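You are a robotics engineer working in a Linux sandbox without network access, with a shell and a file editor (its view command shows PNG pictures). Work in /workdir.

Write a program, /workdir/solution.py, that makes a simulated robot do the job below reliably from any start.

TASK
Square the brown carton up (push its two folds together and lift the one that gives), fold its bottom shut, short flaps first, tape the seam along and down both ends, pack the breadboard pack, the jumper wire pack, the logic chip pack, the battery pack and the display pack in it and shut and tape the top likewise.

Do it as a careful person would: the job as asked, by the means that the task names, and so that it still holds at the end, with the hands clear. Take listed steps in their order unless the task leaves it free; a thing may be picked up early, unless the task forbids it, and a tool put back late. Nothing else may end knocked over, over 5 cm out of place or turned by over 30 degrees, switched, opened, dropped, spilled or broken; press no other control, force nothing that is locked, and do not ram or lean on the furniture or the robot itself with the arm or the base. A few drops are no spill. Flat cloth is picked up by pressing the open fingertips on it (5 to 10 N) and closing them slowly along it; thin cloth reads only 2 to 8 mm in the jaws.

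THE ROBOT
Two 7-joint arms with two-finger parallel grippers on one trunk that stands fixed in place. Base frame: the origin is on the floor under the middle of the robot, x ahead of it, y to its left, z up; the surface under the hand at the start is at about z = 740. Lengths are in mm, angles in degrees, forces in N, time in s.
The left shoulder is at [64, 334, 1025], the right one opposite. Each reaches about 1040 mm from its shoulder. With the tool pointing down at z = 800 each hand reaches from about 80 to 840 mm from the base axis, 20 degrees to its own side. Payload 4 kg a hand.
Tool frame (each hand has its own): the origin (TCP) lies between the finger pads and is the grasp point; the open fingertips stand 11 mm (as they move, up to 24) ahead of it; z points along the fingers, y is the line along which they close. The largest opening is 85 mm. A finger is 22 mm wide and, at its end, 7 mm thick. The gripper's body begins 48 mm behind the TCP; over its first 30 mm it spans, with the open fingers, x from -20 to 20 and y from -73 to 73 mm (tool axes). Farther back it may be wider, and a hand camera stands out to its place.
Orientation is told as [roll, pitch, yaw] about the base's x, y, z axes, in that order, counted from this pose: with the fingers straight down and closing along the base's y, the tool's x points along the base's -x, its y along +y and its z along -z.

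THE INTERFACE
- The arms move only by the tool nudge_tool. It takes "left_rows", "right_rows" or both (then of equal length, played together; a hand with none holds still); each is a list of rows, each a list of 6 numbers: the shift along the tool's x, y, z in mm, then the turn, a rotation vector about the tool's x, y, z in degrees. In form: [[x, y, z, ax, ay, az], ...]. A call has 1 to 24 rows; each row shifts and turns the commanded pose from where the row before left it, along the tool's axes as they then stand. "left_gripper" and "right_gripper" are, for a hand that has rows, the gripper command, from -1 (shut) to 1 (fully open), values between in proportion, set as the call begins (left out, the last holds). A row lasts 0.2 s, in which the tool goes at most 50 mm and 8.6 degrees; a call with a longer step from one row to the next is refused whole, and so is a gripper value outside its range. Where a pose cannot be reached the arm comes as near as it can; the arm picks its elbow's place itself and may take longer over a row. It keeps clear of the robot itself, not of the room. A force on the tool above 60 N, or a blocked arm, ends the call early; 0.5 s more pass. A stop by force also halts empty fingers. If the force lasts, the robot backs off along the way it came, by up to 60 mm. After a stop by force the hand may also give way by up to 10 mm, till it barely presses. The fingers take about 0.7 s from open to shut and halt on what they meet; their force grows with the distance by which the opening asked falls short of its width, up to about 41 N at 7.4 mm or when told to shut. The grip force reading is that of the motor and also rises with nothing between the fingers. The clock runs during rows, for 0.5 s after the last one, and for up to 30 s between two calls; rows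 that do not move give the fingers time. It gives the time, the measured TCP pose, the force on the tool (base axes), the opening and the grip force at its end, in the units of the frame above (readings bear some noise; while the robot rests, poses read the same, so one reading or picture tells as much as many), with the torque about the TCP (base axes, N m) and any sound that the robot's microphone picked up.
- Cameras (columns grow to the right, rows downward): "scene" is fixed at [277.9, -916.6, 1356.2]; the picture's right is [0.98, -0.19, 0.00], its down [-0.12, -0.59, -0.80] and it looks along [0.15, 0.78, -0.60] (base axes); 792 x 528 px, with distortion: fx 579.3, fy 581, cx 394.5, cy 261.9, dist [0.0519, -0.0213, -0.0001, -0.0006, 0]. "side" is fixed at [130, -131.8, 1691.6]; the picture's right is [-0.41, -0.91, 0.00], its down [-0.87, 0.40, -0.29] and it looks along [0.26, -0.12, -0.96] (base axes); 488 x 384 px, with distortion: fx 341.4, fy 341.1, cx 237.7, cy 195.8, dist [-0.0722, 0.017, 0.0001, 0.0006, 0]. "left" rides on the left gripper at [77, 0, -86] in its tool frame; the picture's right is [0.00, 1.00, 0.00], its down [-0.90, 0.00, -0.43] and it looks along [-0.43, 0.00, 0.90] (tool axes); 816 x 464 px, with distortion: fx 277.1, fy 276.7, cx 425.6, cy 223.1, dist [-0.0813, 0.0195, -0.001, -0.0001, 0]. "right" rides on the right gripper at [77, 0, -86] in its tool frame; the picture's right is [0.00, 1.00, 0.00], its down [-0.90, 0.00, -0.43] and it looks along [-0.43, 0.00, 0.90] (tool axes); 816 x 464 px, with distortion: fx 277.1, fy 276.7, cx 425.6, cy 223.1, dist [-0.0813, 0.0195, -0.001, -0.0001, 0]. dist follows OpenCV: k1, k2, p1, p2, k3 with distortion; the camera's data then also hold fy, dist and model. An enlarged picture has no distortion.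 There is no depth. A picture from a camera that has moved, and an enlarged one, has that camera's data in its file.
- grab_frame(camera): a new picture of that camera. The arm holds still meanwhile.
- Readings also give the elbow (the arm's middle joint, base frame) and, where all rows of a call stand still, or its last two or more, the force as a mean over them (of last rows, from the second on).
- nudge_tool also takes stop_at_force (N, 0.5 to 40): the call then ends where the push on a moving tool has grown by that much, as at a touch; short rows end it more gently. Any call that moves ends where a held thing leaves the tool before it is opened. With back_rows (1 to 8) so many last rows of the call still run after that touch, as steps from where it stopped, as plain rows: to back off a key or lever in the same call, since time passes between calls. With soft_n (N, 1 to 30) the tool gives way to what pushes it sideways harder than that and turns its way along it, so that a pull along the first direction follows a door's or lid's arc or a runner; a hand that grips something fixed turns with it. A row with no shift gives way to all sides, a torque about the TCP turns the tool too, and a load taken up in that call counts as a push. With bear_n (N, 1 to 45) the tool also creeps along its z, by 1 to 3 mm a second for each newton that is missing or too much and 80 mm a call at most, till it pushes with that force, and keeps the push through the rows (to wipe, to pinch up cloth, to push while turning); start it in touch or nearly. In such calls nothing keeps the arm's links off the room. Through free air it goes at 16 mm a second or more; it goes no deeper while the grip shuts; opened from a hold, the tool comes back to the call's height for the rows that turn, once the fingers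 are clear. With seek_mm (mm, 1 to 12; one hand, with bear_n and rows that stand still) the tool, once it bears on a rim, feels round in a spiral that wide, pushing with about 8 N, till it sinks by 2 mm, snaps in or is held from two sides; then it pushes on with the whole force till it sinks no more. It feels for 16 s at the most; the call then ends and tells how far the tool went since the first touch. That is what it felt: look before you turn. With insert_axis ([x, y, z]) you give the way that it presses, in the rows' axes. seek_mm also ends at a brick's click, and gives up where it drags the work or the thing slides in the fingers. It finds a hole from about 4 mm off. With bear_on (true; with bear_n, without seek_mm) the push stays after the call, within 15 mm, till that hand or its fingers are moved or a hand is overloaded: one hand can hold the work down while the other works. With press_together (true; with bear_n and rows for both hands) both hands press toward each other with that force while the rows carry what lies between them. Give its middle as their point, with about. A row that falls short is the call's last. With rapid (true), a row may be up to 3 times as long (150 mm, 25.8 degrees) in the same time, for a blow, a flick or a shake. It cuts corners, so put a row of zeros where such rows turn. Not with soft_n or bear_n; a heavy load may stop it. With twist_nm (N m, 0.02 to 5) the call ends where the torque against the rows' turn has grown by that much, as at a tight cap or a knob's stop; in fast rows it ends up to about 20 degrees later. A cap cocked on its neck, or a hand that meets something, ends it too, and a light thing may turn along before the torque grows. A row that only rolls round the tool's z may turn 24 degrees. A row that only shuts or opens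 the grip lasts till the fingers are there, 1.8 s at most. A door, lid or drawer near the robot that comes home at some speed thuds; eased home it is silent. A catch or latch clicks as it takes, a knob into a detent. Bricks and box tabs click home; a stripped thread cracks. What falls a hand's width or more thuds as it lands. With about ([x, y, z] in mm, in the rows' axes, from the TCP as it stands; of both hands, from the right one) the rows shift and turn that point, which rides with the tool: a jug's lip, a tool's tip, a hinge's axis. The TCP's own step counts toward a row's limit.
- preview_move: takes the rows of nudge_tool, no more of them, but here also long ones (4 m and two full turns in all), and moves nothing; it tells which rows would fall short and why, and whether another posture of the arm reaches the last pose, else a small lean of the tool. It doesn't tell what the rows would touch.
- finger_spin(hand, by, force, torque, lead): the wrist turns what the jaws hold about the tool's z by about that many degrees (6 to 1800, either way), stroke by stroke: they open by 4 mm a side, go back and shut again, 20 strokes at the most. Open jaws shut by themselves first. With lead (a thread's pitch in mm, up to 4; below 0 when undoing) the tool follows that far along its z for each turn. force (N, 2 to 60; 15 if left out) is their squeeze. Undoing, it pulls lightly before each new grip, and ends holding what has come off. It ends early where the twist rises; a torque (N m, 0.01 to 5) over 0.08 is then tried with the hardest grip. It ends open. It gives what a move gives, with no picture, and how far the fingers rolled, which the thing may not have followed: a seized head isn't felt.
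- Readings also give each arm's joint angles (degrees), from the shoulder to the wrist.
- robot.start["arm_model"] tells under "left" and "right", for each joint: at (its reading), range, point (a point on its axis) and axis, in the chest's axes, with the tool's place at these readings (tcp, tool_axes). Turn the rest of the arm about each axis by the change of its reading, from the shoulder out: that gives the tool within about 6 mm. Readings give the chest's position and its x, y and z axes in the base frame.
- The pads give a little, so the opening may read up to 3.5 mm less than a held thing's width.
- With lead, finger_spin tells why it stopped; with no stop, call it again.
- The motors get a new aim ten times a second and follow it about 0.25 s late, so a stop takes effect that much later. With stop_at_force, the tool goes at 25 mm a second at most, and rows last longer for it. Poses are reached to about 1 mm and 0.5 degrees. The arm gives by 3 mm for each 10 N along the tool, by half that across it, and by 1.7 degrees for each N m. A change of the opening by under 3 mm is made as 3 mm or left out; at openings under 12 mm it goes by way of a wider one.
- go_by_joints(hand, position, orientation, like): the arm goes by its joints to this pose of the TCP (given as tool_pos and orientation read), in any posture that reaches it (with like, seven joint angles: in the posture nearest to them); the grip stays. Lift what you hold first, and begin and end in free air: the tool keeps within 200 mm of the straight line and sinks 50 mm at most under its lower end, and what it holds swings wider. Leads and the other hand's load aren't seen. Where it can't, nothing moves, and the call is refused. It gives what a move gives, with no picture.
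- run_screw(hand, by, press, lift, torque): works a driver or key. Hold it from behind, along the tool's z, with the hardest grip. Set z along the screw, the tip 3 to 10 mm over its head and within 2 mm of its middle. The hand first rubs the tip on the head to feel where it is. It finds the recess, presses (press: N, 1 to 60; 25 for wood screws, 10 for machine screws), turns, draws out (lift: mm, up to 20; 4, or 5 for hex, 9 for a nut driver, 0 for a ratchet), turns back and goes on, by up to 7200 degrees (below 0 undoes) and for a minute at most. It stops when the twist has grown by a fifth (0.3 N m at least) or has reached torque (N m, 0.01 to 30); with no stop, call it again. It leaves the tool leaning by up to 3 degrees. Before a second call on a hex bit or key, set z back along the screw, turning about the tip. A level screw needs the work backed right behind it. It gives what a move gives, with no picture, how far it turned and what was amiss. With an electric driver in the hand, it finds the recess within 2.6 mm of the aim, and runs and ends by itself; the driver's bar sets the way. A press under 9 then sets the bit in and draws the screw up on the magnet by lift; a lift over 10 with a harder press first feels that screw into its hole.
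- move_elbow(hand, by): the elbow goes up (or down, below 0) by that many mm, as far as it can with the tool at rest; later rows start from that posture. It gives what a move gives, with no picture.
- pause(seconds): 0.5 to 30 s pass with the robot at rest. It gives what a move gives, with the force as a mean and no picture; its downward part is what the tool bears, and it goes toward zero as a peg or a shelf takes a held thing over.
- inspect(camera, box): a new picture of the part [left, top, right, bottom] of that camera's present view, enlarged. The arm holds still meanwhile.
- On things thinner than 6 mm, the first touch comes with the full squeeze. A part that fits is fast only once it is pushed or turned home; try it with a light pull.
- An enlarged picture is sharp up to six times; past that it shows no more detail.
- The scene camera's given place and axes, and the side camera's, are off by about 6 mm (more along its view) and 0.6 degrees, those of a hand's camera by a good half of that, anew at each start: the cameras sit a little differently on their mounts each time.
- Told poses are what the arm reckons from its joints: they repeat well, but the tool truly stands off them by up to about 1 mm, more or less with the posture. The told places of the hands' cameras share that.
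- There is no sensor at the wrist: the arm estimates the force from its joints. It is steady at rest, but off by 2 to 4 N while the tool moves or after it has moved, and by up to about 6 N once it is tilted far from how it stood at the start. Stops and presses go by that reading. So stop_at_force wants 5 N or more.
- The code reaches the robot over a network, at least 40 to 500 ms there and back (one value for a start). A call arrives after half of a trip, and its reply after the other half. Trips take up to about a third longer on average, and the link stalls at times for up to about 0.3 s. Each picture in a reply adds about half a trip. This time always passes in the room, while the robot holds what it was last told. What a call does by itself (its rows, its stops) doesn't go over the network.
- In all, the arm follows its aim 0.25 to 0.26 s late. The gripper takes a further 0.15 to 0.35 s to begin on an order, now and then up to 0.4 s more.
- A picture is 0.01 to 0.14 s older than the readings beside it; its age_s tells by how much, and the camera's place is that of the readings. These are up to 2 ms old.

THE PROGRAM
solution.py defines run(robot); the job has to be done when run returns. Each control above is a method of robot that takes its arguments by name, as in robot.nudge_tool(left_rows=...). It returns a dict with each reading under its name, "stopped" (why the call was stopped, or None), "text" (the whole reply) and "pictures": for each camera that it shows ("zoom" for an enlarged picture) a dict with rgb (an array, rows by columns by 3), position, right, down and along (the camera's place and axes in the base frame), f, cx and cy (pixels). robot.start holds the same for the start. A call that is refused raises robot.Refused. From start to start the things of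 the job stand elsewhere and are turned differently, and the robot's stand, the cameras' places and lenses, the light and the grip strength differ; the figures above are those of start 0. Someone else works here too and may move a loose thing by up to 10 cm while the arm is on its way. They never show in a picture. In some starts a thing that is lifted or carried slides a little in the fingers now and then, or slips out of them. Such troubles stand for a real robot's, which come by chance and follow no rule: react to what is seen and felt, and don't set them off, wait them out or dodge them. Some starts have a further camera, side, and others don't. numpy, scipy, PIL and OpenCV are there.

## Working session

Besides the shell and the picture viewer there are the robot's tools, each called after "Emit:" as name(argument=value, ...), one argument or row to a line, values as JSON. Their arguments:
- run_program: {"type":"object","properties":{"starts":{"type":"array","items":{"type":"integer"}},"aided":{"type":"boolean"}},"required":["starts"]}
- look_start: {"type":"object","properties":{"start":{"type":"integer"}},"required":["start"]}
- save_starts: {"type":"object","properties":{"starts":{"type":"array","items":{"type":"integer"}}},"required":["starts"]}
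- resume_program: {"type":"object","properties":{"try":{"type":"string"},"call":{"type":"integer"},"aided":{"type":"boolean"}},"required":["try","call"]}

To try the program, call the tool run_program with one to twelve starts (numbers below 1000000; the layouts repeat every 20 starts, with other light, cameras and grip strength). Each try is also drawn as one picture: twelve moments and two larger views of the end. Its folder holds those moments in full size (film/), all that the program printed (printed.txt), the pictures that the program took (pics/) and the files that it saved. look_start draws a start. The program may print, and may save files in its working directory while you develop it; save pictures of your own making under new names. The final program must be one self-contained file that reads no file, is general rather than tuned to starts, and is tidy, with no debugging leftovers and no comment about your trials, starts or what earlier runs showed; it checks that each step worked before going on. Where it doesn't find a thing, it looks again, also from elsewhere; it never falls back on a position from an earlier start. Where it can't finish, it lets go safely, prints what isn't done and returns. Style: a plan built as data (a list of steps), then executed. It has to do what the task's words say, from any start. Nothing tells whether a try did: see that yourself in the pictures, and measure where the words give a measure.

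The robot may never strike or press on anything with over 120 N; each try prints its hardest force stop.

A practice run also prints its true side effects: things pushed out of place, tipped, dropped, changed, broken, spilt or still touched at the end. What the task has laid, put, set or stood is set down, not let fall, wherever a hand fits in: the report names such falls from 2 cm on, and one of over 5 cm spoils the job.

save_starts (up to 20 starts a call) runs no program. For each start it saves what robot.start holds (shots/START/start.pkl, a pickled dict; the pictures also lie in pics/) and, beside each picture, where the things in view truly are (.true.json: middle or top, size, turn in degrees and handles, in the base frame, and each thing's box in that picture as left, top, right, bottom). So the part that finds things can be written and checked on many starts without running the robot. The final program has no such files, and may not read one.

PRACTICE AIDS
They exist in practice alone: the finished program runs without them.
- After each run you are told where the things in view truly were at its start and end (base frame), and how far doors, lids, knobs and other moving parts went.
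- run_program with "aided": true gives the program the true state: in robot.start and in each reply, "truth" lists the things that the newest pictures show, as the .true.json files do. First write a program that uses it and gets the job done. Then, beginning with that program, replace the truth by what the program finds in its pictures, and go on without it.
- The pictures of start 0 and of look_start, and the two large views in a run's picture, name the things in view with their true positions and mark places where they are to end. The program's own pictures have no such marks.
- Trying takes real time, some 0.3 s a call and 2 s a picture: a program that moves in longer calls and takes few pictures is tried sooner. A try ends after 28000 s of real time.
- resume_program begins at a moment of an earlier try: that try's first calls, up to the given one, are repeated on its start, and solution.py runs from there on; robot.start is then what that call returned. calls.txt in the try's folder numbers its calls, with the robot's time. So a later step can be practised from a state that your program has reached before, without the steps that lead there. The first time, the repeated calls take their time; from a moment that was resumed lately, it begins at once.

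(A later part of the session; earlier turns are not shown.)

Emit:
run_program(
  starts=[0,4,5,8,9,10,11,14],
  aided=true,
)

```text
start 0: the program ran to its end; ended at 784 s after 426 calls; force stops 0; side effects: none; picture: runs/047_start0/film.png
truly, at the start (base frame, mm): brown carton middle [425.0, -276.0, 742.0], turned -89.0 degrees; breadboard pack middle [325.0, 36.0, 753.0], turned -102.0 degrees; brown carton inside top [386.0, -277.0, 818.0], turned -89.0 degrees; jumper wire pack middle [297.0, -45.0, 758.0], turned -102.0 degrees; logic chip pack middle [438.0, 14.0, 756.0], turned -102.0 degrees; battery pack middle [399.0, -64.0, 757.0], turned -102.0 degrees; display pack middle [488.0, -82.0, 755.0], turned -102.0 degrees; black goods tray middle [395.0, -20.0, 746.0], turned -102.0 degrees; orange resistor module middle [528.0, 198.0, 767.0], turned -90.0 degrees; brown carton back wall middle [428.0, -426.0, 751.0], turned to 178.0 degrees (shut 90.0, open 0.0); brown carton left bottom flap middle [345.0, -248.0, 748.0], turned to 0.0 degrees (shut 90.0, open 0.0); brown carton left wall middle [425.0, -246.0, 748.0], turned to 2.0 degrees (shut 90.0, open 0.0); brown carton right wall middle [428.0, -457.0, 744.0], turned to 2.0 degrees (shut 90.0, open 0.0); red tape gun middle [427.0, -593.0, 769.0], turned -4.0 degrees; brown carton back top flap middle [512.0, -425.0, 751.0], turned to 0.0 degrees (shut 90.0, open 0.0); brown carton back bottom flap middle [344.0, -428.0, 751.0], turned to 0.0 degrees (shut 90.0, open 0.0)
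truly, at the end (base frame, mm): brown carton middle [338.0, -207.0, 787.0], turned 36.0 degrees; breadboard pack middle [413.0, -246.0, 756.0], turned 126.0 degrees; brown carton inside top [383.0, -269.0, 748.0], turned 36.0 degrees; jumper wire pack middle [340.0, -301.0, 761.0], turned -54.0 degrees; logic chip pack middle [333.0, -303.0, 787.0], turned -54.0 degrees; battery pack middle [415.0, -243.0, 778.0], turned 126.0 degrees; display pack middle [420.0, -244.0, 802.0], turned 126.0 degrees; brown carton left top flap middle [328.0, -308.0, 829.0], turned to 90.0 degrees (shut 90.0, open 0.0); brown carton left wall middle [297.0, -331.0, 787.0], turned to 88.9 degrees (shut 90.0, open 0.0); red tape gun middle [427.0, -593.0, 769.0], turned -4.0 degrees; brown carton front top flap middle [360.0, -238.0, 833.0], turned to 90.3 degrees (shut 90.0, open 0.0); brown carton left bottom flap middle [328.0, -308.0, 745.0], turned to 89.7 degrees (shut 90.0, open 0.0); brown carton back top flap middle [407.0, -299.0, 833.0], turned to 90.2 degrees (shut 90.0, open 0.0); brown carton back wall middle [430.0, -330.0, 787.0], turned to 91.2 degrees (shut 90.0, open 0.0); brown carton front bottom flap middle [360.0, -238.0, 742.0], turned to 90.0 degrees (shut 90.0, open 0.0); brown carton back bottom flap middle [407.0, -299.0, 742.0], turned to 90.0 degrees (shut 90.0, open 0.0)
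truly, parts that move: brown carton back wall turns from 90 (shut) to 0 (open) degrees: 178 at the start, 45 to 178 on the way, 91.2 at the end; brown carton left bottom flap turns from 90 (shut) to 0 (open) degrees: 0 at the start, 0 to 122.8 on the way, 89.7 at the end; brown carton left wall turns from 90 (shut) to 0 (open) degrees: 2 at the start, 2 to 135 on the way, 88.9 at the end; brown carton right wall turns from 90 (shut) to 0 (open) degrees: 2 at the start, 2 to 135 on the way, 88.9 at the end; brown carton back top flap turns from 90 (shut) to 0 (open) degrees: 0 at the start, -1.4 to 90.3 on the way, 90.2 at the end; brown carton back bottom flap turns from 90 (shut) to 0 (open) degrees: 0 at the start, 0 to 90.3 on the way, 90 at the end; brown carton right top flap turns from 90 (shut) to 0 (open) degrees: -0 at the start, -0 to 98.8 on the way, 90 at the end; brown carton left top flap turns from 90 (shut) to 0 (open) degrees: 0 at the start, 0 to 100.8 on the way, 90 at the end
The carton is packed, and taped at the bottom and at the top.

start 4: the program ran to its end; ended at 788 s after 470 calls; force stops 0; side effects: none; picture: runs/047_start4/film.png
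truly, at the start (base frame, mm): brown carton middle [404.0, -274.0, 742.0], turned -85.0 degrees; breadboard pack middle [521.0, 94.0, 753.0], turned -172.0 degrees; brown carton inside top [365.0, -278.0, 818.0], turned -85.0 degrees; jumper wire pack middle [436.0, 93.0, 758.0], turned -172.0 degrees; logic chip pack middle [538.0, -20.0, 756.0], turned -172.0 degrees; battery pack middle [452.0, -9.0, 757.0], turned -172.0 degrees; display pack middle [464.0, -99.0, 755.0], turned -172.0 degrees; brown carton back top flap middle [502.0, -415.0, 751.0], turned to 0.0 degrees (shut 90.0, open 0.0); brown carton back wall middle [419.0, -423.0, 751.0], turned to 178.0 degrees (shut 90.0, open 0.0); brown carton right top flap middle [501.0, -445.0, 744.0], turned to -0.0 degrees (shut 90.0, open 0.0); brown carton right wall middle [421.0, -453.0, 744.0], turned to 2.0 degrees (shut 90.0, open 0.0); brown carton back bottom flap middle [335.0, -431.0, 751.0], turned to 0.0 degrees (shut 90.0, open 0.0); brown carton right bottom flap middle [342.0, -461.0, 744.0], turned to -0.0 degrees (shut 90.0, open 0.0); red tape gun middle [399.0, -632.0, 769.0], turned 4.0 degrees; brown carton front top flap middle [488.0, -266.0, 742.0], turned to 0.0 degrees (shut 90.0, open 0.0); black goods tray middle [492.0, 9.0, 746.0], turned -172.0 degrees
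truly, at the end (base frame, mm): brown carton middle [337.0, -214.0, 787.0], turned 35.0 degrees; breadboard pack middle [412.0, -253.0, 756.0], turned 125.0 degrees; brown carton inside top [381.0, -277.0, 748.0], turned 35.0 degrees; jumper wire pack middle [337.0, -306.0, 761.0], turned -55.0 degrees; logic chip pack middle [334.0, -309.0, 787.0], turned 125.0 degrees; battery pack middle [415.0, -253.0, 778.0], turned 125.0 degrees; display pack middle [410.0, -256.0, 802.0], turned -55.0 degrees; brown carton left top flap middle [325.0, -315.0, 829.0], turned to 90.0 degrees (shut 90.0, open 0.0); brown carton left wall middle [294.0, -337.0, 787.0], turned to 88.9 degrees (shut 90.0, open 0.0); red tape gun middle [400.0, -633.0, 769.0], turned 3.0 degrees; brown carton front top flap middle [358.0, -245.0, 833.0], turned to 90.3 degrees (shut 90.0, open 0.0); brown carton left bottom flap middle [325.0, -315.0, 745.0], turned to 89.7 degrees (shut 90.0, open 0.0); brown carton back top flap middle [405.0, -307.0, 833.0], turned to 90.2 degrees (shut 90.0, open 0.0); brown carton back wall middle [427.0, -338.0, 787.0], turned to 91.1 degrees (shut 90.0, open 0.0); brown carton front bottom flap middle [358.0, -245.0, 742.0], turned to 90.0 degrees (shut 90.0, open 0.0); brown carton back bottom flap middle [405.0, -307.0, 742.0], turned to 90.0 degrees (shut 90.0, open 0.0)
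truly, parts that move: brown carton back top flap turns from 90 (shut) to 0 (open) degrees: 0 at the start, -1.2 to 90.3 on the way, 90.2 at the end; brown carton back wall turns from 90 (shut) to 0 (open) degrees: 178 at the start, 45.1 to 178 on the way, 91.1 at the end; brown carton right top flap turns from 90 (shut) to 0 (open) degrees: -0 at the start, -0 to 100.8 on the way, 90 at the end; brown carton right wall turns from 90 (shut) to 0 (open) degrees: 2 at the start, 2 to 134.9 on the way, 88.9 at the end; brown carton back bottom flap turns from 90 (shut) to 0 (open) degrees: 0 at the start, -0.2 to 90.3 on the way, 90 at the end; brown carton right bottom flap turns from 90 (shut) to 0 (open) degrees: -0 at the start, -0 to 124.2 on the way, 89.7 at the end; brown carton front top flap turns from 90 (shut) to 0 (open) degrees: 0 at the start, -2.1 to 90.3 on the way, 90.3 at the end; brown carton left wall turns from 90 (shut) to 0 (open) degrees: 2 at the start, 2 to 134.9 on the way, 88.9 at the end
Could not fold the long bottom flaps: the long flaps have not stayed in.
The carton is packed, and taped at the bottom and at the top.

start 5: the program ran to its end; ended at 810 s after 503 calls; force stops 0; side effects: none; picture: runs/047_start5/film.png
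truly, at the start (base frame, mm): brown carton middle [447.0, -223.0, 742.0], turned -59.0 degrees; breadboard pack middle [366.0, 11.0, 753.0], turned 2.0 degrees; brown carton inside top [413.0, -244.0, 818.0], turned -59.0 degrees; jumper wire pack middle [451.0, 5.0, 758.0], turned 2.0 degrees; logic chip pack middle [360.0, 126.0, 756.0], turned 2.0 degrees; battery pack middle [445.0, 107.0, 757.0], turned 2.0 degrees; display pack middle [441.0, 198.0, 755.0], turned 2.0 degrees; orange resistor module middle [578.0, 248.0, 767.0], turned -90.0 degrees; link module middle [629.0, 248.0, 767.0], turned -90.0 degrees; black goods tray middle [403.0, 93.0, 746.0], turned 2.0 degrees; brown resistor module middle [578.0, 293.0, 767.0], turned -90.0 degrees; transistor module middle [680.0, 248.0, 767.0], turned -90.0 degrees; link module middle [629.0, 293.0, 767.0], turned -90.0 degrees; carton leaflet middle [719.0, -111.0, 873.0], turned -72.0 degrees; brown carton back wall middle [524.0, -352.0, 751.0], turned to 178.0 degrees (shut 90.0, open 0.0); orange resistor module middle [680.0, 293.0, 767.0], turned -90.0 degrees
truly, at the end (base frame, mm): brown carton middle [369.0, -168.0, 787.0], turned 36.0 degrees; breadboard pack middle [442.0, -211.0, 756.0], turned -55.0 degrees; brown carton inside top [414.0, -231.0, 748.0], turned 36.0 degrees; jumper wire pack middle [372.0, -261.0, 761.0], turned -55.0 degrees; logic chip pack middle [374.0, -257.0, 787.0], turned 125.0 degrees; battery pack middle [444.0, -207.0, 778.0], turned -55.0 degrees; display pack middle [444.0, -207.0, 802.0], turned -55.0 degrees; brown carton left top flap middle [358.0, -271.0, 829.0], turned to 90.0 degrees (shut 90.0, open 0.0); brown carton left wall middle [327.0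, -293.0, 787.0], turned to 90.0 degrees (shut 90.0, open 0.0); red tape gun middle [511.0, -573.0, 769.0], turned -19.0 degrees; brown carton front top flap middle [392.0, -199.0, 833.0], turned to 90.3 degrees (shut 90.0, open 0.0); brown carton left bottom flap middle [358.0, -271.0, 745.0], turned to 89.7 degrees (shut 90.0, open 0.0); brown carton back top flap middle [436.0, -262.0, 833.0], turned to 90.2 degrees (shut 90.0, open 0.0); brown carton back wall middle [459.0, -293.0, 787.0], turned to 90.0 degrees (shut 90.0, open 0.0); brown carton front bottom flap middle [392.0, -199.0, 742.0], turned to 90.0 degrees (shut 90.0, open 0.0); brown carton back bottom flap middle [436.0, -262.0, 742.0], turned to 90.0 degrees (shut 90.0, open 0.0)
truly, parts that move: brown carton back wall turns from 90 (shut) to 0 (open) degrees: 178 at the start, 45.1 to 178 on the way, 90 at the end; brown carton left wall turns from 90 (shut) to 0 (open) degrees: 2 at the start, 2 to 134.9 on the way, 90 at the end; brown carton left top flap turns from 90 (shut) to 0 (open) degrees: 0 at the start, 0 to 101 on the way, 90 at the end; brown carton front top flap turns from 90 (shut) to 0 (open) degrees: 0 at the start, -1.6 to 90.3 on the way, 90.3 at the end; brown carton left bottom flap turns from 90 (shut) to 0 (open) degrees: 0 at the start, 0 to 122.9 on the way, 89.7 at the end; brown carton front bottom flap turns from 90 (shut) to 0 (open) degrees: 0 at the start, 0 to 90.3 on the way, 90 at the end; brown carton back bottom flap turns from 90 (shut) to 0 (open) degrees: 0 at the start, 0 to 90.3 on the way, 90 at the end; brown carton right bottom flap turns from 90 (shut) to 0 (open) degrees: -0 at the start, -0 to 121.9 on the way, 89.7 at the end
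Could not square the carton up: the flat carton did not slide clear of the tray.
Could not square the carton up: the flat carton did not slide clear of the tray.
The carton is packed, and taped at the bottom and at the top.

start 8: the program ran to its end; ended at 918 s after 446 calls; force stops 0; side effects: none; picture: runs/047_start8/film.png
truly, at the start (base frame, mm): brown carton middle [434.0, -113.0, 742.0], turned -90.0 degrees; breadboard pack middle [414.0, 287.0, 753.0], turned 166.0 degrees; brown carton inside top [395.0, -113.0, 818.0], turned -90.0 degrees; jumper wire pack middle [334.0, 317.0, 758.0], turned 166.0 degrees; logic chip pack middle [387.0, 175.0, 756.0], turned 166.0 degrees; battery pack middle [311.0, 217.0, 757.0], turned 166.0 degrees; display pack middle [288.0, 129.0, 755.0], turned 166.0 degrees; orange resistor module middle [528.0, 348.0, 767.0], turned -90.0 degrees; link module middle [579.0, 348.0, 767.0], turned -90.0 degrees; brown resistor module middle [528.0, 393.0, 767.0], turned -90.0 degrees; carton leaflet middle [711.0, -78.0, 873.0], turned -108.0 degrees; brown carton left top flap middle [514.0, -83.0, 748.0], turned to 0.0 degrees (shut 90.0, open 0.0); brown carton front top flap middle [518.0, -114.0, 742.0], turned to 0.0 degrees (shut 90.0, open 0.0); transistor module middle [630.0, 348.0, 767.0], turned -90.0 degrees; link module middle [579.0, 393.0, 767.0], turned -90.0 degrees; brown carton back top flap middle [518.0, -263.0, 751.0], turned to 0.0 degrees (shut 90.0, open 0.0)
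truly, at the end (base frame, mm): brown carton middle [330.0, -175.0, 787.0], turned 40.0 degrees; breadboard pack middle [409.0, -211.0, 756.0], turned -49.0 degrees; brown carton inside top [379.0, -234.0, 748.0], turned 40.0 degrees; jumper wire pack middle [339.0, -266.0, 761.0], turned 130.0 degrees; logic chip pack middle [336.0, -271.0, 787.0], turned -49.0 degrees; battery pack middle [412.0, -205.0, 778.0], turned 130.0 degrees; display pack middle [415.0, -205.0, 802.0], turned 131.0 degrees; brown carton left top flap middle [328.0, -275.0, 829.0], turned to 90.0 degrees (shut 90.0, open 0.0); brown carton left wall middle [300.0, -301.0, 787.0], turned to 87.7 degrees (shut 90.0, open 0.0); red tape gun middle [458.0, -454.0, 769.0], turned 2.0 degrees; brown carton front top flap middle [354.0, -204.0, 833.0], turned to 90.3 degrees (shut 90.0, open 0.0); brown carton left bottom flap middle [328.0, -275.0, 745.0], turned to 89.7 degrees (shut 90.0, open 0.0); brown carton back top flap middle [409.0, -259.0, 833.0], turned to 90.2 degrees (shut 90.0, open 0.0); brown carton back wall middle [433.0, -289.0, 787.0], turned to 92.3 degrees (shut 90.0, open 0.0); brown carton front bottom flap middle [354.0, -204.0, 742.0], turned to 90.0 degrees (shut 90.0, open 0.0); brown carton back bottom flap middle [409.0, -259.0, 742.0], turned to 90.0 degrees (shut 90.0, open 0.0)
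truly, parts that move: brown carton left top flap turns from 90 (shut) to 0 (open) degrees: 0 at the start, 0 to 101 on the way, 90 at the end; brown carton front top flap turns from 90 (shut) to 0 (open) degrees: 0 at the start, -1.4 to 90.3 on the way, 90.3 at the end; brown carton back top flap turns from 90 (shut) to 0 (open) degrees: 0 at the start, -1.2 to 90.3 on the way, 90.2 at the end; brown carton left wall turns from 90 (shut) to 0 (open) degrees: 2 at the start, 2 to 134.9 on the way, 87.7 at the end; brown carton left bottom flap turns from 90 (shut) to 0 (open) degrees: 0 at the start, 0 to 122.7 on the way, 89.7 at the end; brown carton front bottom flap turns from 90 (shut) to 0 (open) degrees: 0 at the start, 0 to 90.3 on the way, 90 at the end; brown carton back wall turns from 90 (shut) to 0 (open) degrees: 178 at the start, 45.1 to 178 on the way, 92.3 at the end; brown carton back bottom flap turns from 90 (shut) to 0 (open) degrees: 0 at the start, 0 to 90.3 on the way, 90 at the end
Could not pack the battery pack: a pose was out of reach.
The carton is packed, and taped at the bottom and at the top.

start 9: the program ran to its end; ended at 790 s after 464 calls; force stops 0; side effects: none; picture: runs/047_start9/film.png
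truly, at the start (base frame, mm): brown carton middle [478.0, -253.0, 742.0], turned -87.0 degrees; breadboard pack middle [459.0, -24.0, 753.0], turned -7.0 degrees; brown carton inside top [439.0, -255.0, 818.0], turned -87.0 degrees; jumper wire pack middle [542.0, -44.0, 758.0], turned -7.0 degrees; logic chip pack middle [471.0, 91.0, 756.0], turned -7.0 degrees; battery pack middle [551.0, 59.0, 757.0], turned -7.0 degrees; display pack middle [562.0, 149.0, 755.0], turned -7.0 degrees; black goods tray middle [508.0, 51.0, 746.0], turned -7.0 degrees; brown carton back wall middle [487.0, -402.0, 751.0], turned to 178.0 degrees (shut 90.0, open 0.0); orange resistor module middle [578.0, 248.0, 767.0], turned -90.0 degrees; brown carton back bottom flap middle [404.0, -407.0, 751.0], turned to 0.0 degrees (shut 90.0, open 0.0); brown carton right wall middle [489.0, -432.0, 744.0], turned to 2.0 degrees (shut 90.0, open 0.0); brown carton right bottom flap middle [409.0, -437.0, 744.0], turned to -0.0 degrees (shut 90.0, open 0.0); brown carton back top flap middle [571.0, -397.0, 751.0], turned to 0.0 degrees (shut 90.0, open 0.0); link module middle [629.0, 248.0, 767.0], turned -90.0 degrees; brown carton left wall middle [477.0, -222.0, 748.0], turned to 2.0 degrees (shut 90.0, open 0.0)
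truly, at the end (base frame, mm): brown carton middle [372.0, -168.0, 787.0], turned 35.0 degrees; breadboard pack middle [448.0, -209.0, 756.0], turned 124.0 degrees; brown carton inside top [416.0, -231.0, 748.0], turned 35.0 degrees; jumper wire pack middle [369.0, -266.0, 761.0], turned -55.0 degrees; logic chip pack middle [374.0, -261.0, 787.0], turned 125.0 degrees; battery pack middle [445.0, -211.0, 778.0], turned -55.0 degrees; display pack middle [445.0, -213.0, 802.0], turned -55.0 degrees; brown carton left top flap middle [361.0, -269.0, 829.0], turned to 90.0 degrees (shut 90.0, open 0.0); brown carton left wall middle [330.0, -292.0, 787.0], turned to 88.9 degrees (shut 90.0, open 0.0); red tape gun middle [468.0, -597.0, 769.0], turned -24.0 degrees; brown carton front top flap middle [394.0, -200.0, 833.0], turned to 90.3 degrees (shut 90.0, open 0.0); brown carton left bottom flap middle [361.0, -269.0, 745.0], turned to 89.7 degrees (shut 90.0, open 0.0); brown carton back top flap middle [441.0, -261.0, 833.0], turned to 90.2 degrees (shut 90.0, open 0.0); brown carton back wall middle [463.0, -293.0, 787.0], turned to 91.1 degrees (shut 90.0, open 0.0); brown carton front bottom flap middle [394.0, -200.0, 742.0], turned to 90.0 degrees (shut 90.0, open 0.0); brown carton back bottom flap middle [441.0, -261.0, 742.0], turned to 90.0 degrees (shut 90.0, open 0.0)
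truly, parts that move: brown carton back wall turns from 90 (shut) to 0 (open) degrees: 178 at the start, 45.1 to 178 on the way, 91.1 at the end; brown carton back bottom flap turns from 90 (shut) to 0 (open) degrees: 0 at the start, -0.1 to 90.3 on the way, 90 at the end; brown carton right wall turns from 90 (shut) to 0 (open) degrees: 2 at the start, 2 to 91.3 on the way, 88.9 at the end; brown carton right bottom flap turns from 90 (shut) to 0 (open) degrees: -0 at the start, -0 to 123.4 on the way, 89.7 at the end; brown carton back top flap turns from 90 (shut) to 0 (open) degrees: 0 at the start, -3 to 90.3 on the way, 90.2 at the end; brown carton left wall turns from 90 (shut) to 0 (open) degrees: 2 at the start, 2 to 134.9 on the way, 88.9 at the end; brown carton left bottom flap turns from 90 (shut) to 0 (open) degrees: 0 at the start, 0 to 123.5 on the way, 89.7 at the end; brown carton front bottom flap turns from 90 (shut) to 0 (open) degrees: 0 at the start, 0 to 90.3 on the way, 90 at the end
Could not tape the bottom: the tape is missing on the far end.
The carton is packed, and taped at the bottom and at the top.

start 10: the program ran to its end; ended at 1111 s after 544 calls; force stops 0; side effects: none; picture: runs/047_start10/film.png
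truly, at the start (base frame, mm): brown carton middle [382.0, -174.0, 742.0], turned -80.0 degrees; breadboard pack middle [386.0, 39.0, 753.0], turned -9.0 degrees; brown carton inside top [343.0, -181.0, 818.0], turned -80.0 degrees; jumper wire pack middle [468.0, 16.0, 758.0], turned -9.0 degrees; logic chip pack middle [402.0, 153.0, 756.0], turned -9.0 degrees; battery pack middle [482.0, 118.0, 757.0], turned -9.0 degrees; display pack middle [496.0, 208.0, 755.0], turned -9.0 degrees; brown carton back top flap middle [491.0, -308.0, 751.0], turned to 0.0 degrees (shut 90.0, open 0.0); carton leaflet middle [683.0, -153.0, 873.0], turned -85.0 degrees; brown carton back wall middle [408.0, -322.0, 751.0], turned to 178.0 degrees (shut 90.0, open 0.0); black goods tray middle [438.0, 112.0, 746.0], turned -9.0 degrees; brown carton front top flap middle [465.0, -160.0, 742.0], turned to 0.0 degrees (shut 90.0, open 0.0); orange resistor module middle [528.0, 298.0, 767.0], turned -90.0 degrees; brown carton left top flap middle [456.0, -131.0, 748.0], turned to 0.0 degrees (shut 90.0, open 0.0); link module middle [579.0, 298.0, 767.0], turned -90.0 degrees; transistor module middle [630.0, 298.0, 767.0], turned -90.0 degrees
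truly, at the end (base frame, mm): brown carton middle [333.0, -174.0, 787.0], turned 40.0 degrees; breadboard pack middle [412.0, -207.0, 756.0], turned -50.0 degrees; brown carton inside top [382.0, -233.0, 748.0], turned 40.0 degrees; jumper wire pack middle [338.0, -271.0, 761.0], turned -50.0 degrees; logic chip pack middle [343.0, -266.0, 787.0], turned 129.0 degrees; battery pack middle [409.0, -210.0, 778.0], turned -50.0 degrees; display pack middle [409.0, -211.0, 802.0], turned -50.0 degrees; brown carton left top flap middle [330.0, -275.0, 829.0], turned to 90.0 degrees (shut 90.0, open 0.0); brown carton left wall middle [302.0, -301.0, 787.0], turned to 88.3 degrees (shut 90.0, open 0.0); red tape gun middle [416.0, -549.0, 769.0], turned -22.0 degrees; brown carton front top flap middle [357.0, -204.0, 833.0], turned to 90.3 degrees (shut 90.0, open 0.0); brown carton left bottom flap middle [330.0, -275.0, 745.0], turned to 89.7 degrees (shut 90.0, open 0.0); brown carton back top flap middle [410.0, -260.0, 833.0], turned to 90.2 degrees (shut 90.0, open 0.0); brown carton back wall middle [434.0, -290.0, 787.0], turned to 91.7 degrees (shut 90.0, open 0.0); brown carton front bottom flap middle [357.0, -204.0, 742.0], turned to 90.0 degrees (shut 90.0, open 0.0); brown carton back bottom flap middle [410.0, -260.0, 742.0], turned to 90.0 degrees (shut 90.0, open 0.0)
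truly, parts that move: brown carton back top flap turns from 90 (shut) to 0 (open) degrees: 0 at the start, -1.1 to 90.3 on the way, 90.2 at the end; brown carton back wall turns from 90 (shut) to 0 (open) degrees: 178 at the start, 45.1 to 178 on the way, 91.7 at the end; brown carton front top flap turns from 90 (shut) to 0 (open) degrees: 0 at the start, -1.8 to 90.3 on the way, 90.3 at the end; brown carton left top flap turns from 90 (shut) to 0 (open) degrees: 0 at the start, 0 to 100.1 on the way, 90 at the end; brown carton left wall turns from 90 (shut) to 0 (open) degrees: 2 at the start, 2 to 134.9 on the way, 88.3 at the end; brown carton left bottom flap turns from 90 (shut) to 0 (open) degrees: 0 at the start, 0 to 123.4 on the way, 89.7 at the end; brown carton front bottom flap turns from 90 (shut) to 0 (open) degrees: 0 at the start, 0 to 90.3 on the way, 90 at the end; brown carton back bottom flap turns from 90 (shut) to 0 (open) degrees: 0 at the start, 0 to 90.3 on the way, 90 at the end
Could not pack the jumper wire pack: the jumper wire pack was not found at rest.
Could not pack the jumper wire pack: the jumper wire pack was not found at rest.
Could not tape the top: the tape is missing on the far end.
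Could not tape the top: the tape is missing on the far end.
The carton is packed, and taped at the bottom and at the top.

start 11: the program ran to its end; ended at 741 s after 392 calls; force stops 0; side effects: none; picture: runs/047_start11/film.png
truly, at the start (base frame, mm): brown carton middle [542.0, -270.0, 742.0], turned -79.0 degrees; breadboard pack middle [598.0, -44.0, 753.0], turned 81.0 degrees; brown carton inside top [503.0, -278.0, 818.0], turned -79.0 degrees; jumper wire pack middle [621.0, 38.0, 758.0], turned 81.0 degrees; logic chip pack middle [484.0, -28.0, 756.0], turned 81.0 degrees; battery pack middle [519.0, 51.0, 757.0], turned 81.0 degrees; display pack middle [429.0, 65.0, 755.0], turned 81.0 degrees; brown carton left bottom flap middle [458.0, -256.0, 748.0], turned to 0.0 degrees (shut 90.0, open 0.0); brown carton front bottom flap middle [459.0, -286.0, 742.0], turned to 0.0 degrees (shut 90.0, open 0.0); brown carton left wall middle [536.0, -241.0, 748.0], turned to 2.0 degrees (shut 90.0, open 0.0); brown carton back bottom flap middle [488.0, -433.0, 751.0], turned to 0.0 degrees (shut 90.0, open 0.0); brown carton back wall middle [570.0, -417.0, 751.0], turned to 178.0 degrees (shut 90.0, open 0.0); transistor module middle [628.0, 338.0, 767.0], turned -90.0 degrees; brown carton right bottom flap middle [497.0, -462.0, 744.0], turned to -0.0 degrees (shut 90.0, open 0.0); brown carton left top flap middle [615.0, -226.0, 748.0], turned to 0.0 degrees (shut 90.0, open 0.0); brown carton front top flap middle [624.0, -254.0, 742.0], turned to 0.0 degrees (shut 90.0, open 0.0)
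truly, at the end (base frame, mm): brown carton middle [368.0, -316.0, 787.0], turned 80.0 degrees; breadboard pack middle [447.0, -286.0, 756.0], turned -10.0 degrees; brown carton inside top [444.0, -329.0, 748.0], turned 80.0 degrees; jumper wire pack middle [622.0, 42.0, 758.0], turned 81.0 degrees; logic chip pack middle [484.0, -28.0, 756.0], turned 81.0 degrees; battery pack middle [519.0, 51.0, 757.0], turned 81.0 degrees; display pack middle [429.0, 65.0, 755.0], turned 81.0 degrees; brown carton left top flap middle [426.0, -432.0, 867.0], turned to 0.5 degrees (shut 90.0, open 0.0); red tape gun middle [533.0, -613.0, 769.0], turned -9.0 degrees; black goods tray middle [525.0, 8.0, 746.0], turned 81.0 degrees; brown carton left wall middle [426.0, -432.0, 788.0], turned to 88.0 degrees (shut 90.0, open 0.0); orange resistor module middle [628.0, 248.0, 767.0], turned -90.0 degrees; brown carton back top flap middle [520.0, -337.0, 871.0], turned to -0.4 degrees (shut 90.0, open 0.0); link module middle [679.0, 248.0, 767.0], turned -90.0 degrees; brown carton right top flap middle [462.0, -222.0, 867.0], turned to 1.1 degrees (shut 90.0, open 0.0); transistor module middle [730.0, 248.0, 767.0], turned -90.0 degrees
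truly, parts that move: brown carton left bottom flap turns from 90 (shut) to 0 (open) degrees: 0 at the start, 0 to 122.8 on the way, 89.8 at the end; brown carton front bottom flap turns from 90 (shut) to 0 (open) degrees: 0 at the start, 0 to 90.3 on the way, 90.1 at the end; brown carton left wall turns from 90 (shut) to 0 (open) degrees: 2 at the start, 2 to 134.9 on the way, 88 at the end; brown carton back bottom flap turns from 90 (shut) to 0 (open) degrees: 0 at the start, -0.1 to 90.3 on the way, 89.9 at the end; brown carton back wall turns from 90 (shut) to 0 (open) degrees: 178 at the start, 45.1 to 178 on the way, 92 at the end; brown carton right bottom flap turns from 90 (shut) to 0 (open) degrees: -0 at the start, -0 to 123.2 on the way, 89.8 at the end; brown carton left top flap turns from 90 (shut) to 0 (open) degrees: 0 at the start, 0 to 0.5 on the way, 0.5 at the end; brown carton front top flap turns from 90 (shut) to 0 (open) degrees: 0 at the start, -1.9 to 4.3 on the way, -0.1 at the end
Could not pack the jumper wire pack: the carton has been moved.
Could not pack the jumper wire pack: the carton has been moved.
Could not pack the jumper wire pack: the carton has been moved.
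Could not pack the jumper wire pack: the carton has been moved.
Not done: pack the jumper wire pack; pack the logic chip pack; pack the battery pack; pack the display pack; fold the short top flaps; fold the long top flaps; tape the top; put the tape gun down.

start 14: the program ran to its end; ended at 204 s after 166 calls; force stops 0; side effects: none; picture: runs/047_start14/film.png
truly, at the start (base frame, mm): brown carton middle [446.0, -175.0, 742.0], turned -115.0 degrees; breadboard pack middle [307.0, 185.0, 753.0], turned -84.0 degrees; brown carton inside top [410.0, -159.0, 818.0], turned -115.0 degrees; jumper wire pack middle [306.0, 99.0, 758.0], turned -84.0 degrees; logic chip pack middle [422.0, 198.0, 756.0], turned -84.0 degrees; battery pack middle [408.0, 113.0, 757.0], turned -84.0 degrees; display pack middle [499.0, 122.0, 755.0], turned -84.0 degrees; orange resistor module middle [528.0, 298.0, 767.0], turned -90.0 degrees; black goods tray middle [391.0, 153.0, 746.0], turned -84.0 degrees; link module middle [579.0, 298.0, 767.0], turned -90.0 degrees; transistor module middle [630.0, 298.0, 767.0], turned -90.0 degrees; brown carton front top flap middle [522.0, -210.0, 742.0], turned to 0.0 degrees (shut 90.0, open 0.0); brown carton left top flap middle [532.0, -181.0, 748.0], turned to 0.0 degrees (shut 90.0, open 0.0); brown carton back top flap middle [460.0, -346.0, 751.0], turned to 0.0 degrees (shut 90.0, open 0.0); brown carton left wall middle [459.0, -148.0, 748.0], turned to 2.0 degrees (shut 90.0, open 0.0); brown carton back wall middle [383.0, -311.0, 751.0], turned to 178.0 degrees (shut 90.0, open 0.0)
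truly, at the end (base frame, mm): brown carton middle [417.0, -196.0, 742.0], turned -102.0 degrees; breadboard pack middle [307.0, 185.0, 753.0], turned -84.0 degrees; brown carton inside top [379.0, -188.0, 818.0], turned -102.0 degrees; jumper wire pack middle [306.0, 99.0, 758.0], turned -84.0 degrees; logic chip pack middle [422.0, 198.0, 756.0], turned -84.0 degrees; battery pack middle [408.0, 113.0, 757.0], turned -84.0 degrees; display pack middle [499.0, 122.0, 755.0], turned -84.0 degrees; brown carton left bottom flap middle [347.0, -142.0, 778.0], turned to 0.0 degrees (shut 90.0, open 0.0); brown carton back top flap middle [472.0, -345.0, 812.0], turned to 0.0 degrees (shut 90.0, open 0.0); brown carton left wall middle [425.0, -158.0, 778.0], turned to 26.1 degrees (shut 90.0, open 0.0); brown carton back wall middle [390.0, -328.0, 812.0], turned to 153.9 degrees (shut 90.0, open 0.0); brown carton right top flap middle [460.0, -382.0, 775.0], turned to -0.0 degrees (shut 90.0, open 0.0); brown carton front bottom flap middle [335.0, -179.0, 742.0], turned to 0.1 degrees (shut 90.0, open 0.0); brown carton back bottom flap middle [308.0, -310.0, 812.0], turned to 0.0 degrees (shut 90.0, open 0.0); brown carton left top flap middle [504.0, -175.0, 778.0], turned to 0.0 degrees (shut 90.0, open 0.0); red tape gun middle [410.0, -562.0, 769.0], turned 6.0 degrees
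truly, parts that move: brown carton front top flap turns from 90 (shut) to 0 (open) degrees: 0 at the start, 0 to 0.1 on the way, 0.1 at the end; brown carton left top flap turns from 90 (shut) to 0 (open) degrees: 0 at the start, 0 to 0 on the way, 0 at the end; brown carton back top flap turns from 90 (shut) to 0 (open) degrees: 0 at the start, 0 to 0 on the way, 0 at the end; brown carton left wall turns from 90 (shut) to 0 (open) degrees: 2 at the start, 2 to 82.6 on the way, 26.1 at the end; brown carton back wall turns from 90 (shut) to 0 (open) degrees: 178 at the start, 97.5 to 178 on the way, 153.9 at the end; brown carton left bottom flap turns from 90 (shut) to 0 (open) degrees: 0 at the start, 0 to 0 on the way, 0 at the end; brown carton front bottom flap turns from 90 (shut) to 0 (open) degrees: 0 at the start, 0 to 0.1 on the way, 0.1 at the end; brown carton back bottom flap turns from 90 (shut) to 0 (open) degrees: 0 at the start, 0 to 0 on the way, 0 at the end
Could not square the carton up: the flat carton did not slide clear of the tray.
Could not square the carton up: the flat carton did not slide clear of the tray.
Could not square the carton up: the flat carton did not slide clear of the tray.
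Could not square the carton up: the carton has not stayed square.
Not done: square the carton up; stand it bottom up; fold the short bottom flaps; fold the long bottom flaps; tape the bottom; put the tape gun down; turn the carton on its end; turn the carton on its bottom; pack the breadboard pack; pack the jumper wire pack; pack the logic chip pack; pack the battery pack; pack the display pack; fold the short top flaps; fold the long top flaps; tape the top; put the tape gun down.
```

```bash
cd /workdir; cut -c1-210 runs/047_start14/log.txt | grep -v "TXT.*stops so far" | awk 'NR<=24 || NR>68' | head -70
```

```text
== 0 find the things (after call 0, t0)
  survey #4 [232.0, -690.0, 0.82, 1.0, 1.0, 0.99, 0.84]
== 1 square the carton up (after call 4, t17)
  carton #7 0 of 0.73/0.98 at (415.9,-242.8) yaw -25.0 moved (0.2,1.1) skew -86.1 flaps [ 0. -0. -0. -0.] err (0.9,0.7,1.0)
pressed #11 t27 |l d(-0.3,-1.0,-1.0) F(1,0,1) w85 |r d(0.0,-0.0,9.5) F(-4,-2,24) w86 | lw=2
slid #12 t30 |l d(-0.2,-1.0,-1.0) F(1,0,0) w85 |r d(1.1,1.2,7.5) F(-0,-1,16) w88 | lw=2
  TXT#13 stopped in row 3 (right hand): the held thing left the tool; the commanded pose is now the measured one
  carton #17 0 of 0.72/0.98 at (415.6,-241.9) yaw -23.3 moved (-0.2,0.9) skew -86.1 flaps [ 0. -0.  0.  0.] err (1.1,1.1,1.0)
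pressed #21 t37 |l d(-0.6,0.2,0.1) F(1,0,1) w85 |r d(0.1,-0.3,9.2) F(-2,-2,26) w86 | lw=2
slid #22 t40 |l d(-0.5,0.2,-0.0) F(0,0,1) w85 |r d(1.7,1.0,7.6) F(-1,-0,19) w88 | lw=2
  TXT#23 stopped in row 3 (right hand): the held thing left the tool; the commanded pose is now the measured one
  carton #27 0 of 0.73/0.98 at (415.3,-241.5) yaw -21.7 moved (-0.2,0.5) skew -86.3 flaps [ 0. -0. -0. -0.] err (0.8,1.0,0.8)
pressed #31 t47 |l d(-0.3,0.2,0.3) F(-0,0,-0) w85 |r d(-0.1,0.4,9.3) F(-4,-2,24) w86 | lw=2
slid #32 t49 |l d(-0.2,0.1,0.2) F(-0,0,-0) w85 |r d(2.1,1.0,7.6) F(-0,-0,19) w88 | lw=2
  TXT#33 stopped in row 3 (right hand): the held thing left the tool; the commanded pose is now the measured one
  carton #37 0 of 0.72/0.98 at (414.0,-241.5) yaw -19.9 moved (-1.3,0.0) skew -86.2 flaps [ 0. -0. -0.  0.] err (0.5,0.5,0.9)
pressed #41 t56 |l d(-0.2,-0.3,0.1) F(-1,-1,1) w85 |r d(0.5,0.4,9.4) F(-4,0,23) w86 | lw=2
slid #42 t58 |l d(-0.1,-0.3,0.1) F(-0,-0,1) w85 |r d(2.8,1.4,7.5) F(-1,2,19) w88 | lw=2
  TXT#43 stopped in row 3 (right hand): the held thing left the tool; the commanded pose is now the measured one
TROUBLE the flat carton did not slide clear of the tray ['square_carton:1114', 'make_room:1096']
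trouble #44 t60 |l d(0.0,0.0,0.0) F(-0,-0,1) w85 |r d(0.2,-0.5,0.3) F(2,0,-3) w85 | lw=2 [52.0, 14.4, 2.0, 114.3, 16.3, 42.5, -61.7] [1.0, 30.4, -17.2, 119.9, 16.6, 31.9, -38.0]
  carton #51 0 of 0.70/0.98 at (413.5,-241.4) yaw -18.7 moved (-0.4,0.2) skew -86.3 flaps [ 0. -0. -0. -0.] err (0.5,0.6,0.7)
pressed #55 t70 |l d(-0.0,0.8,0.8) F(-1,-0,1) w85 |r d(-0.5,1.0,9.4) F(-2,-2,23) w86 | lw=2
slid #56 t72 |l d(-0.0,0.8,0.7) F(-1,0,1) w85 |r d(1.8,1.3,7.9) F(-1,-2,19) w88 | lw=2
```

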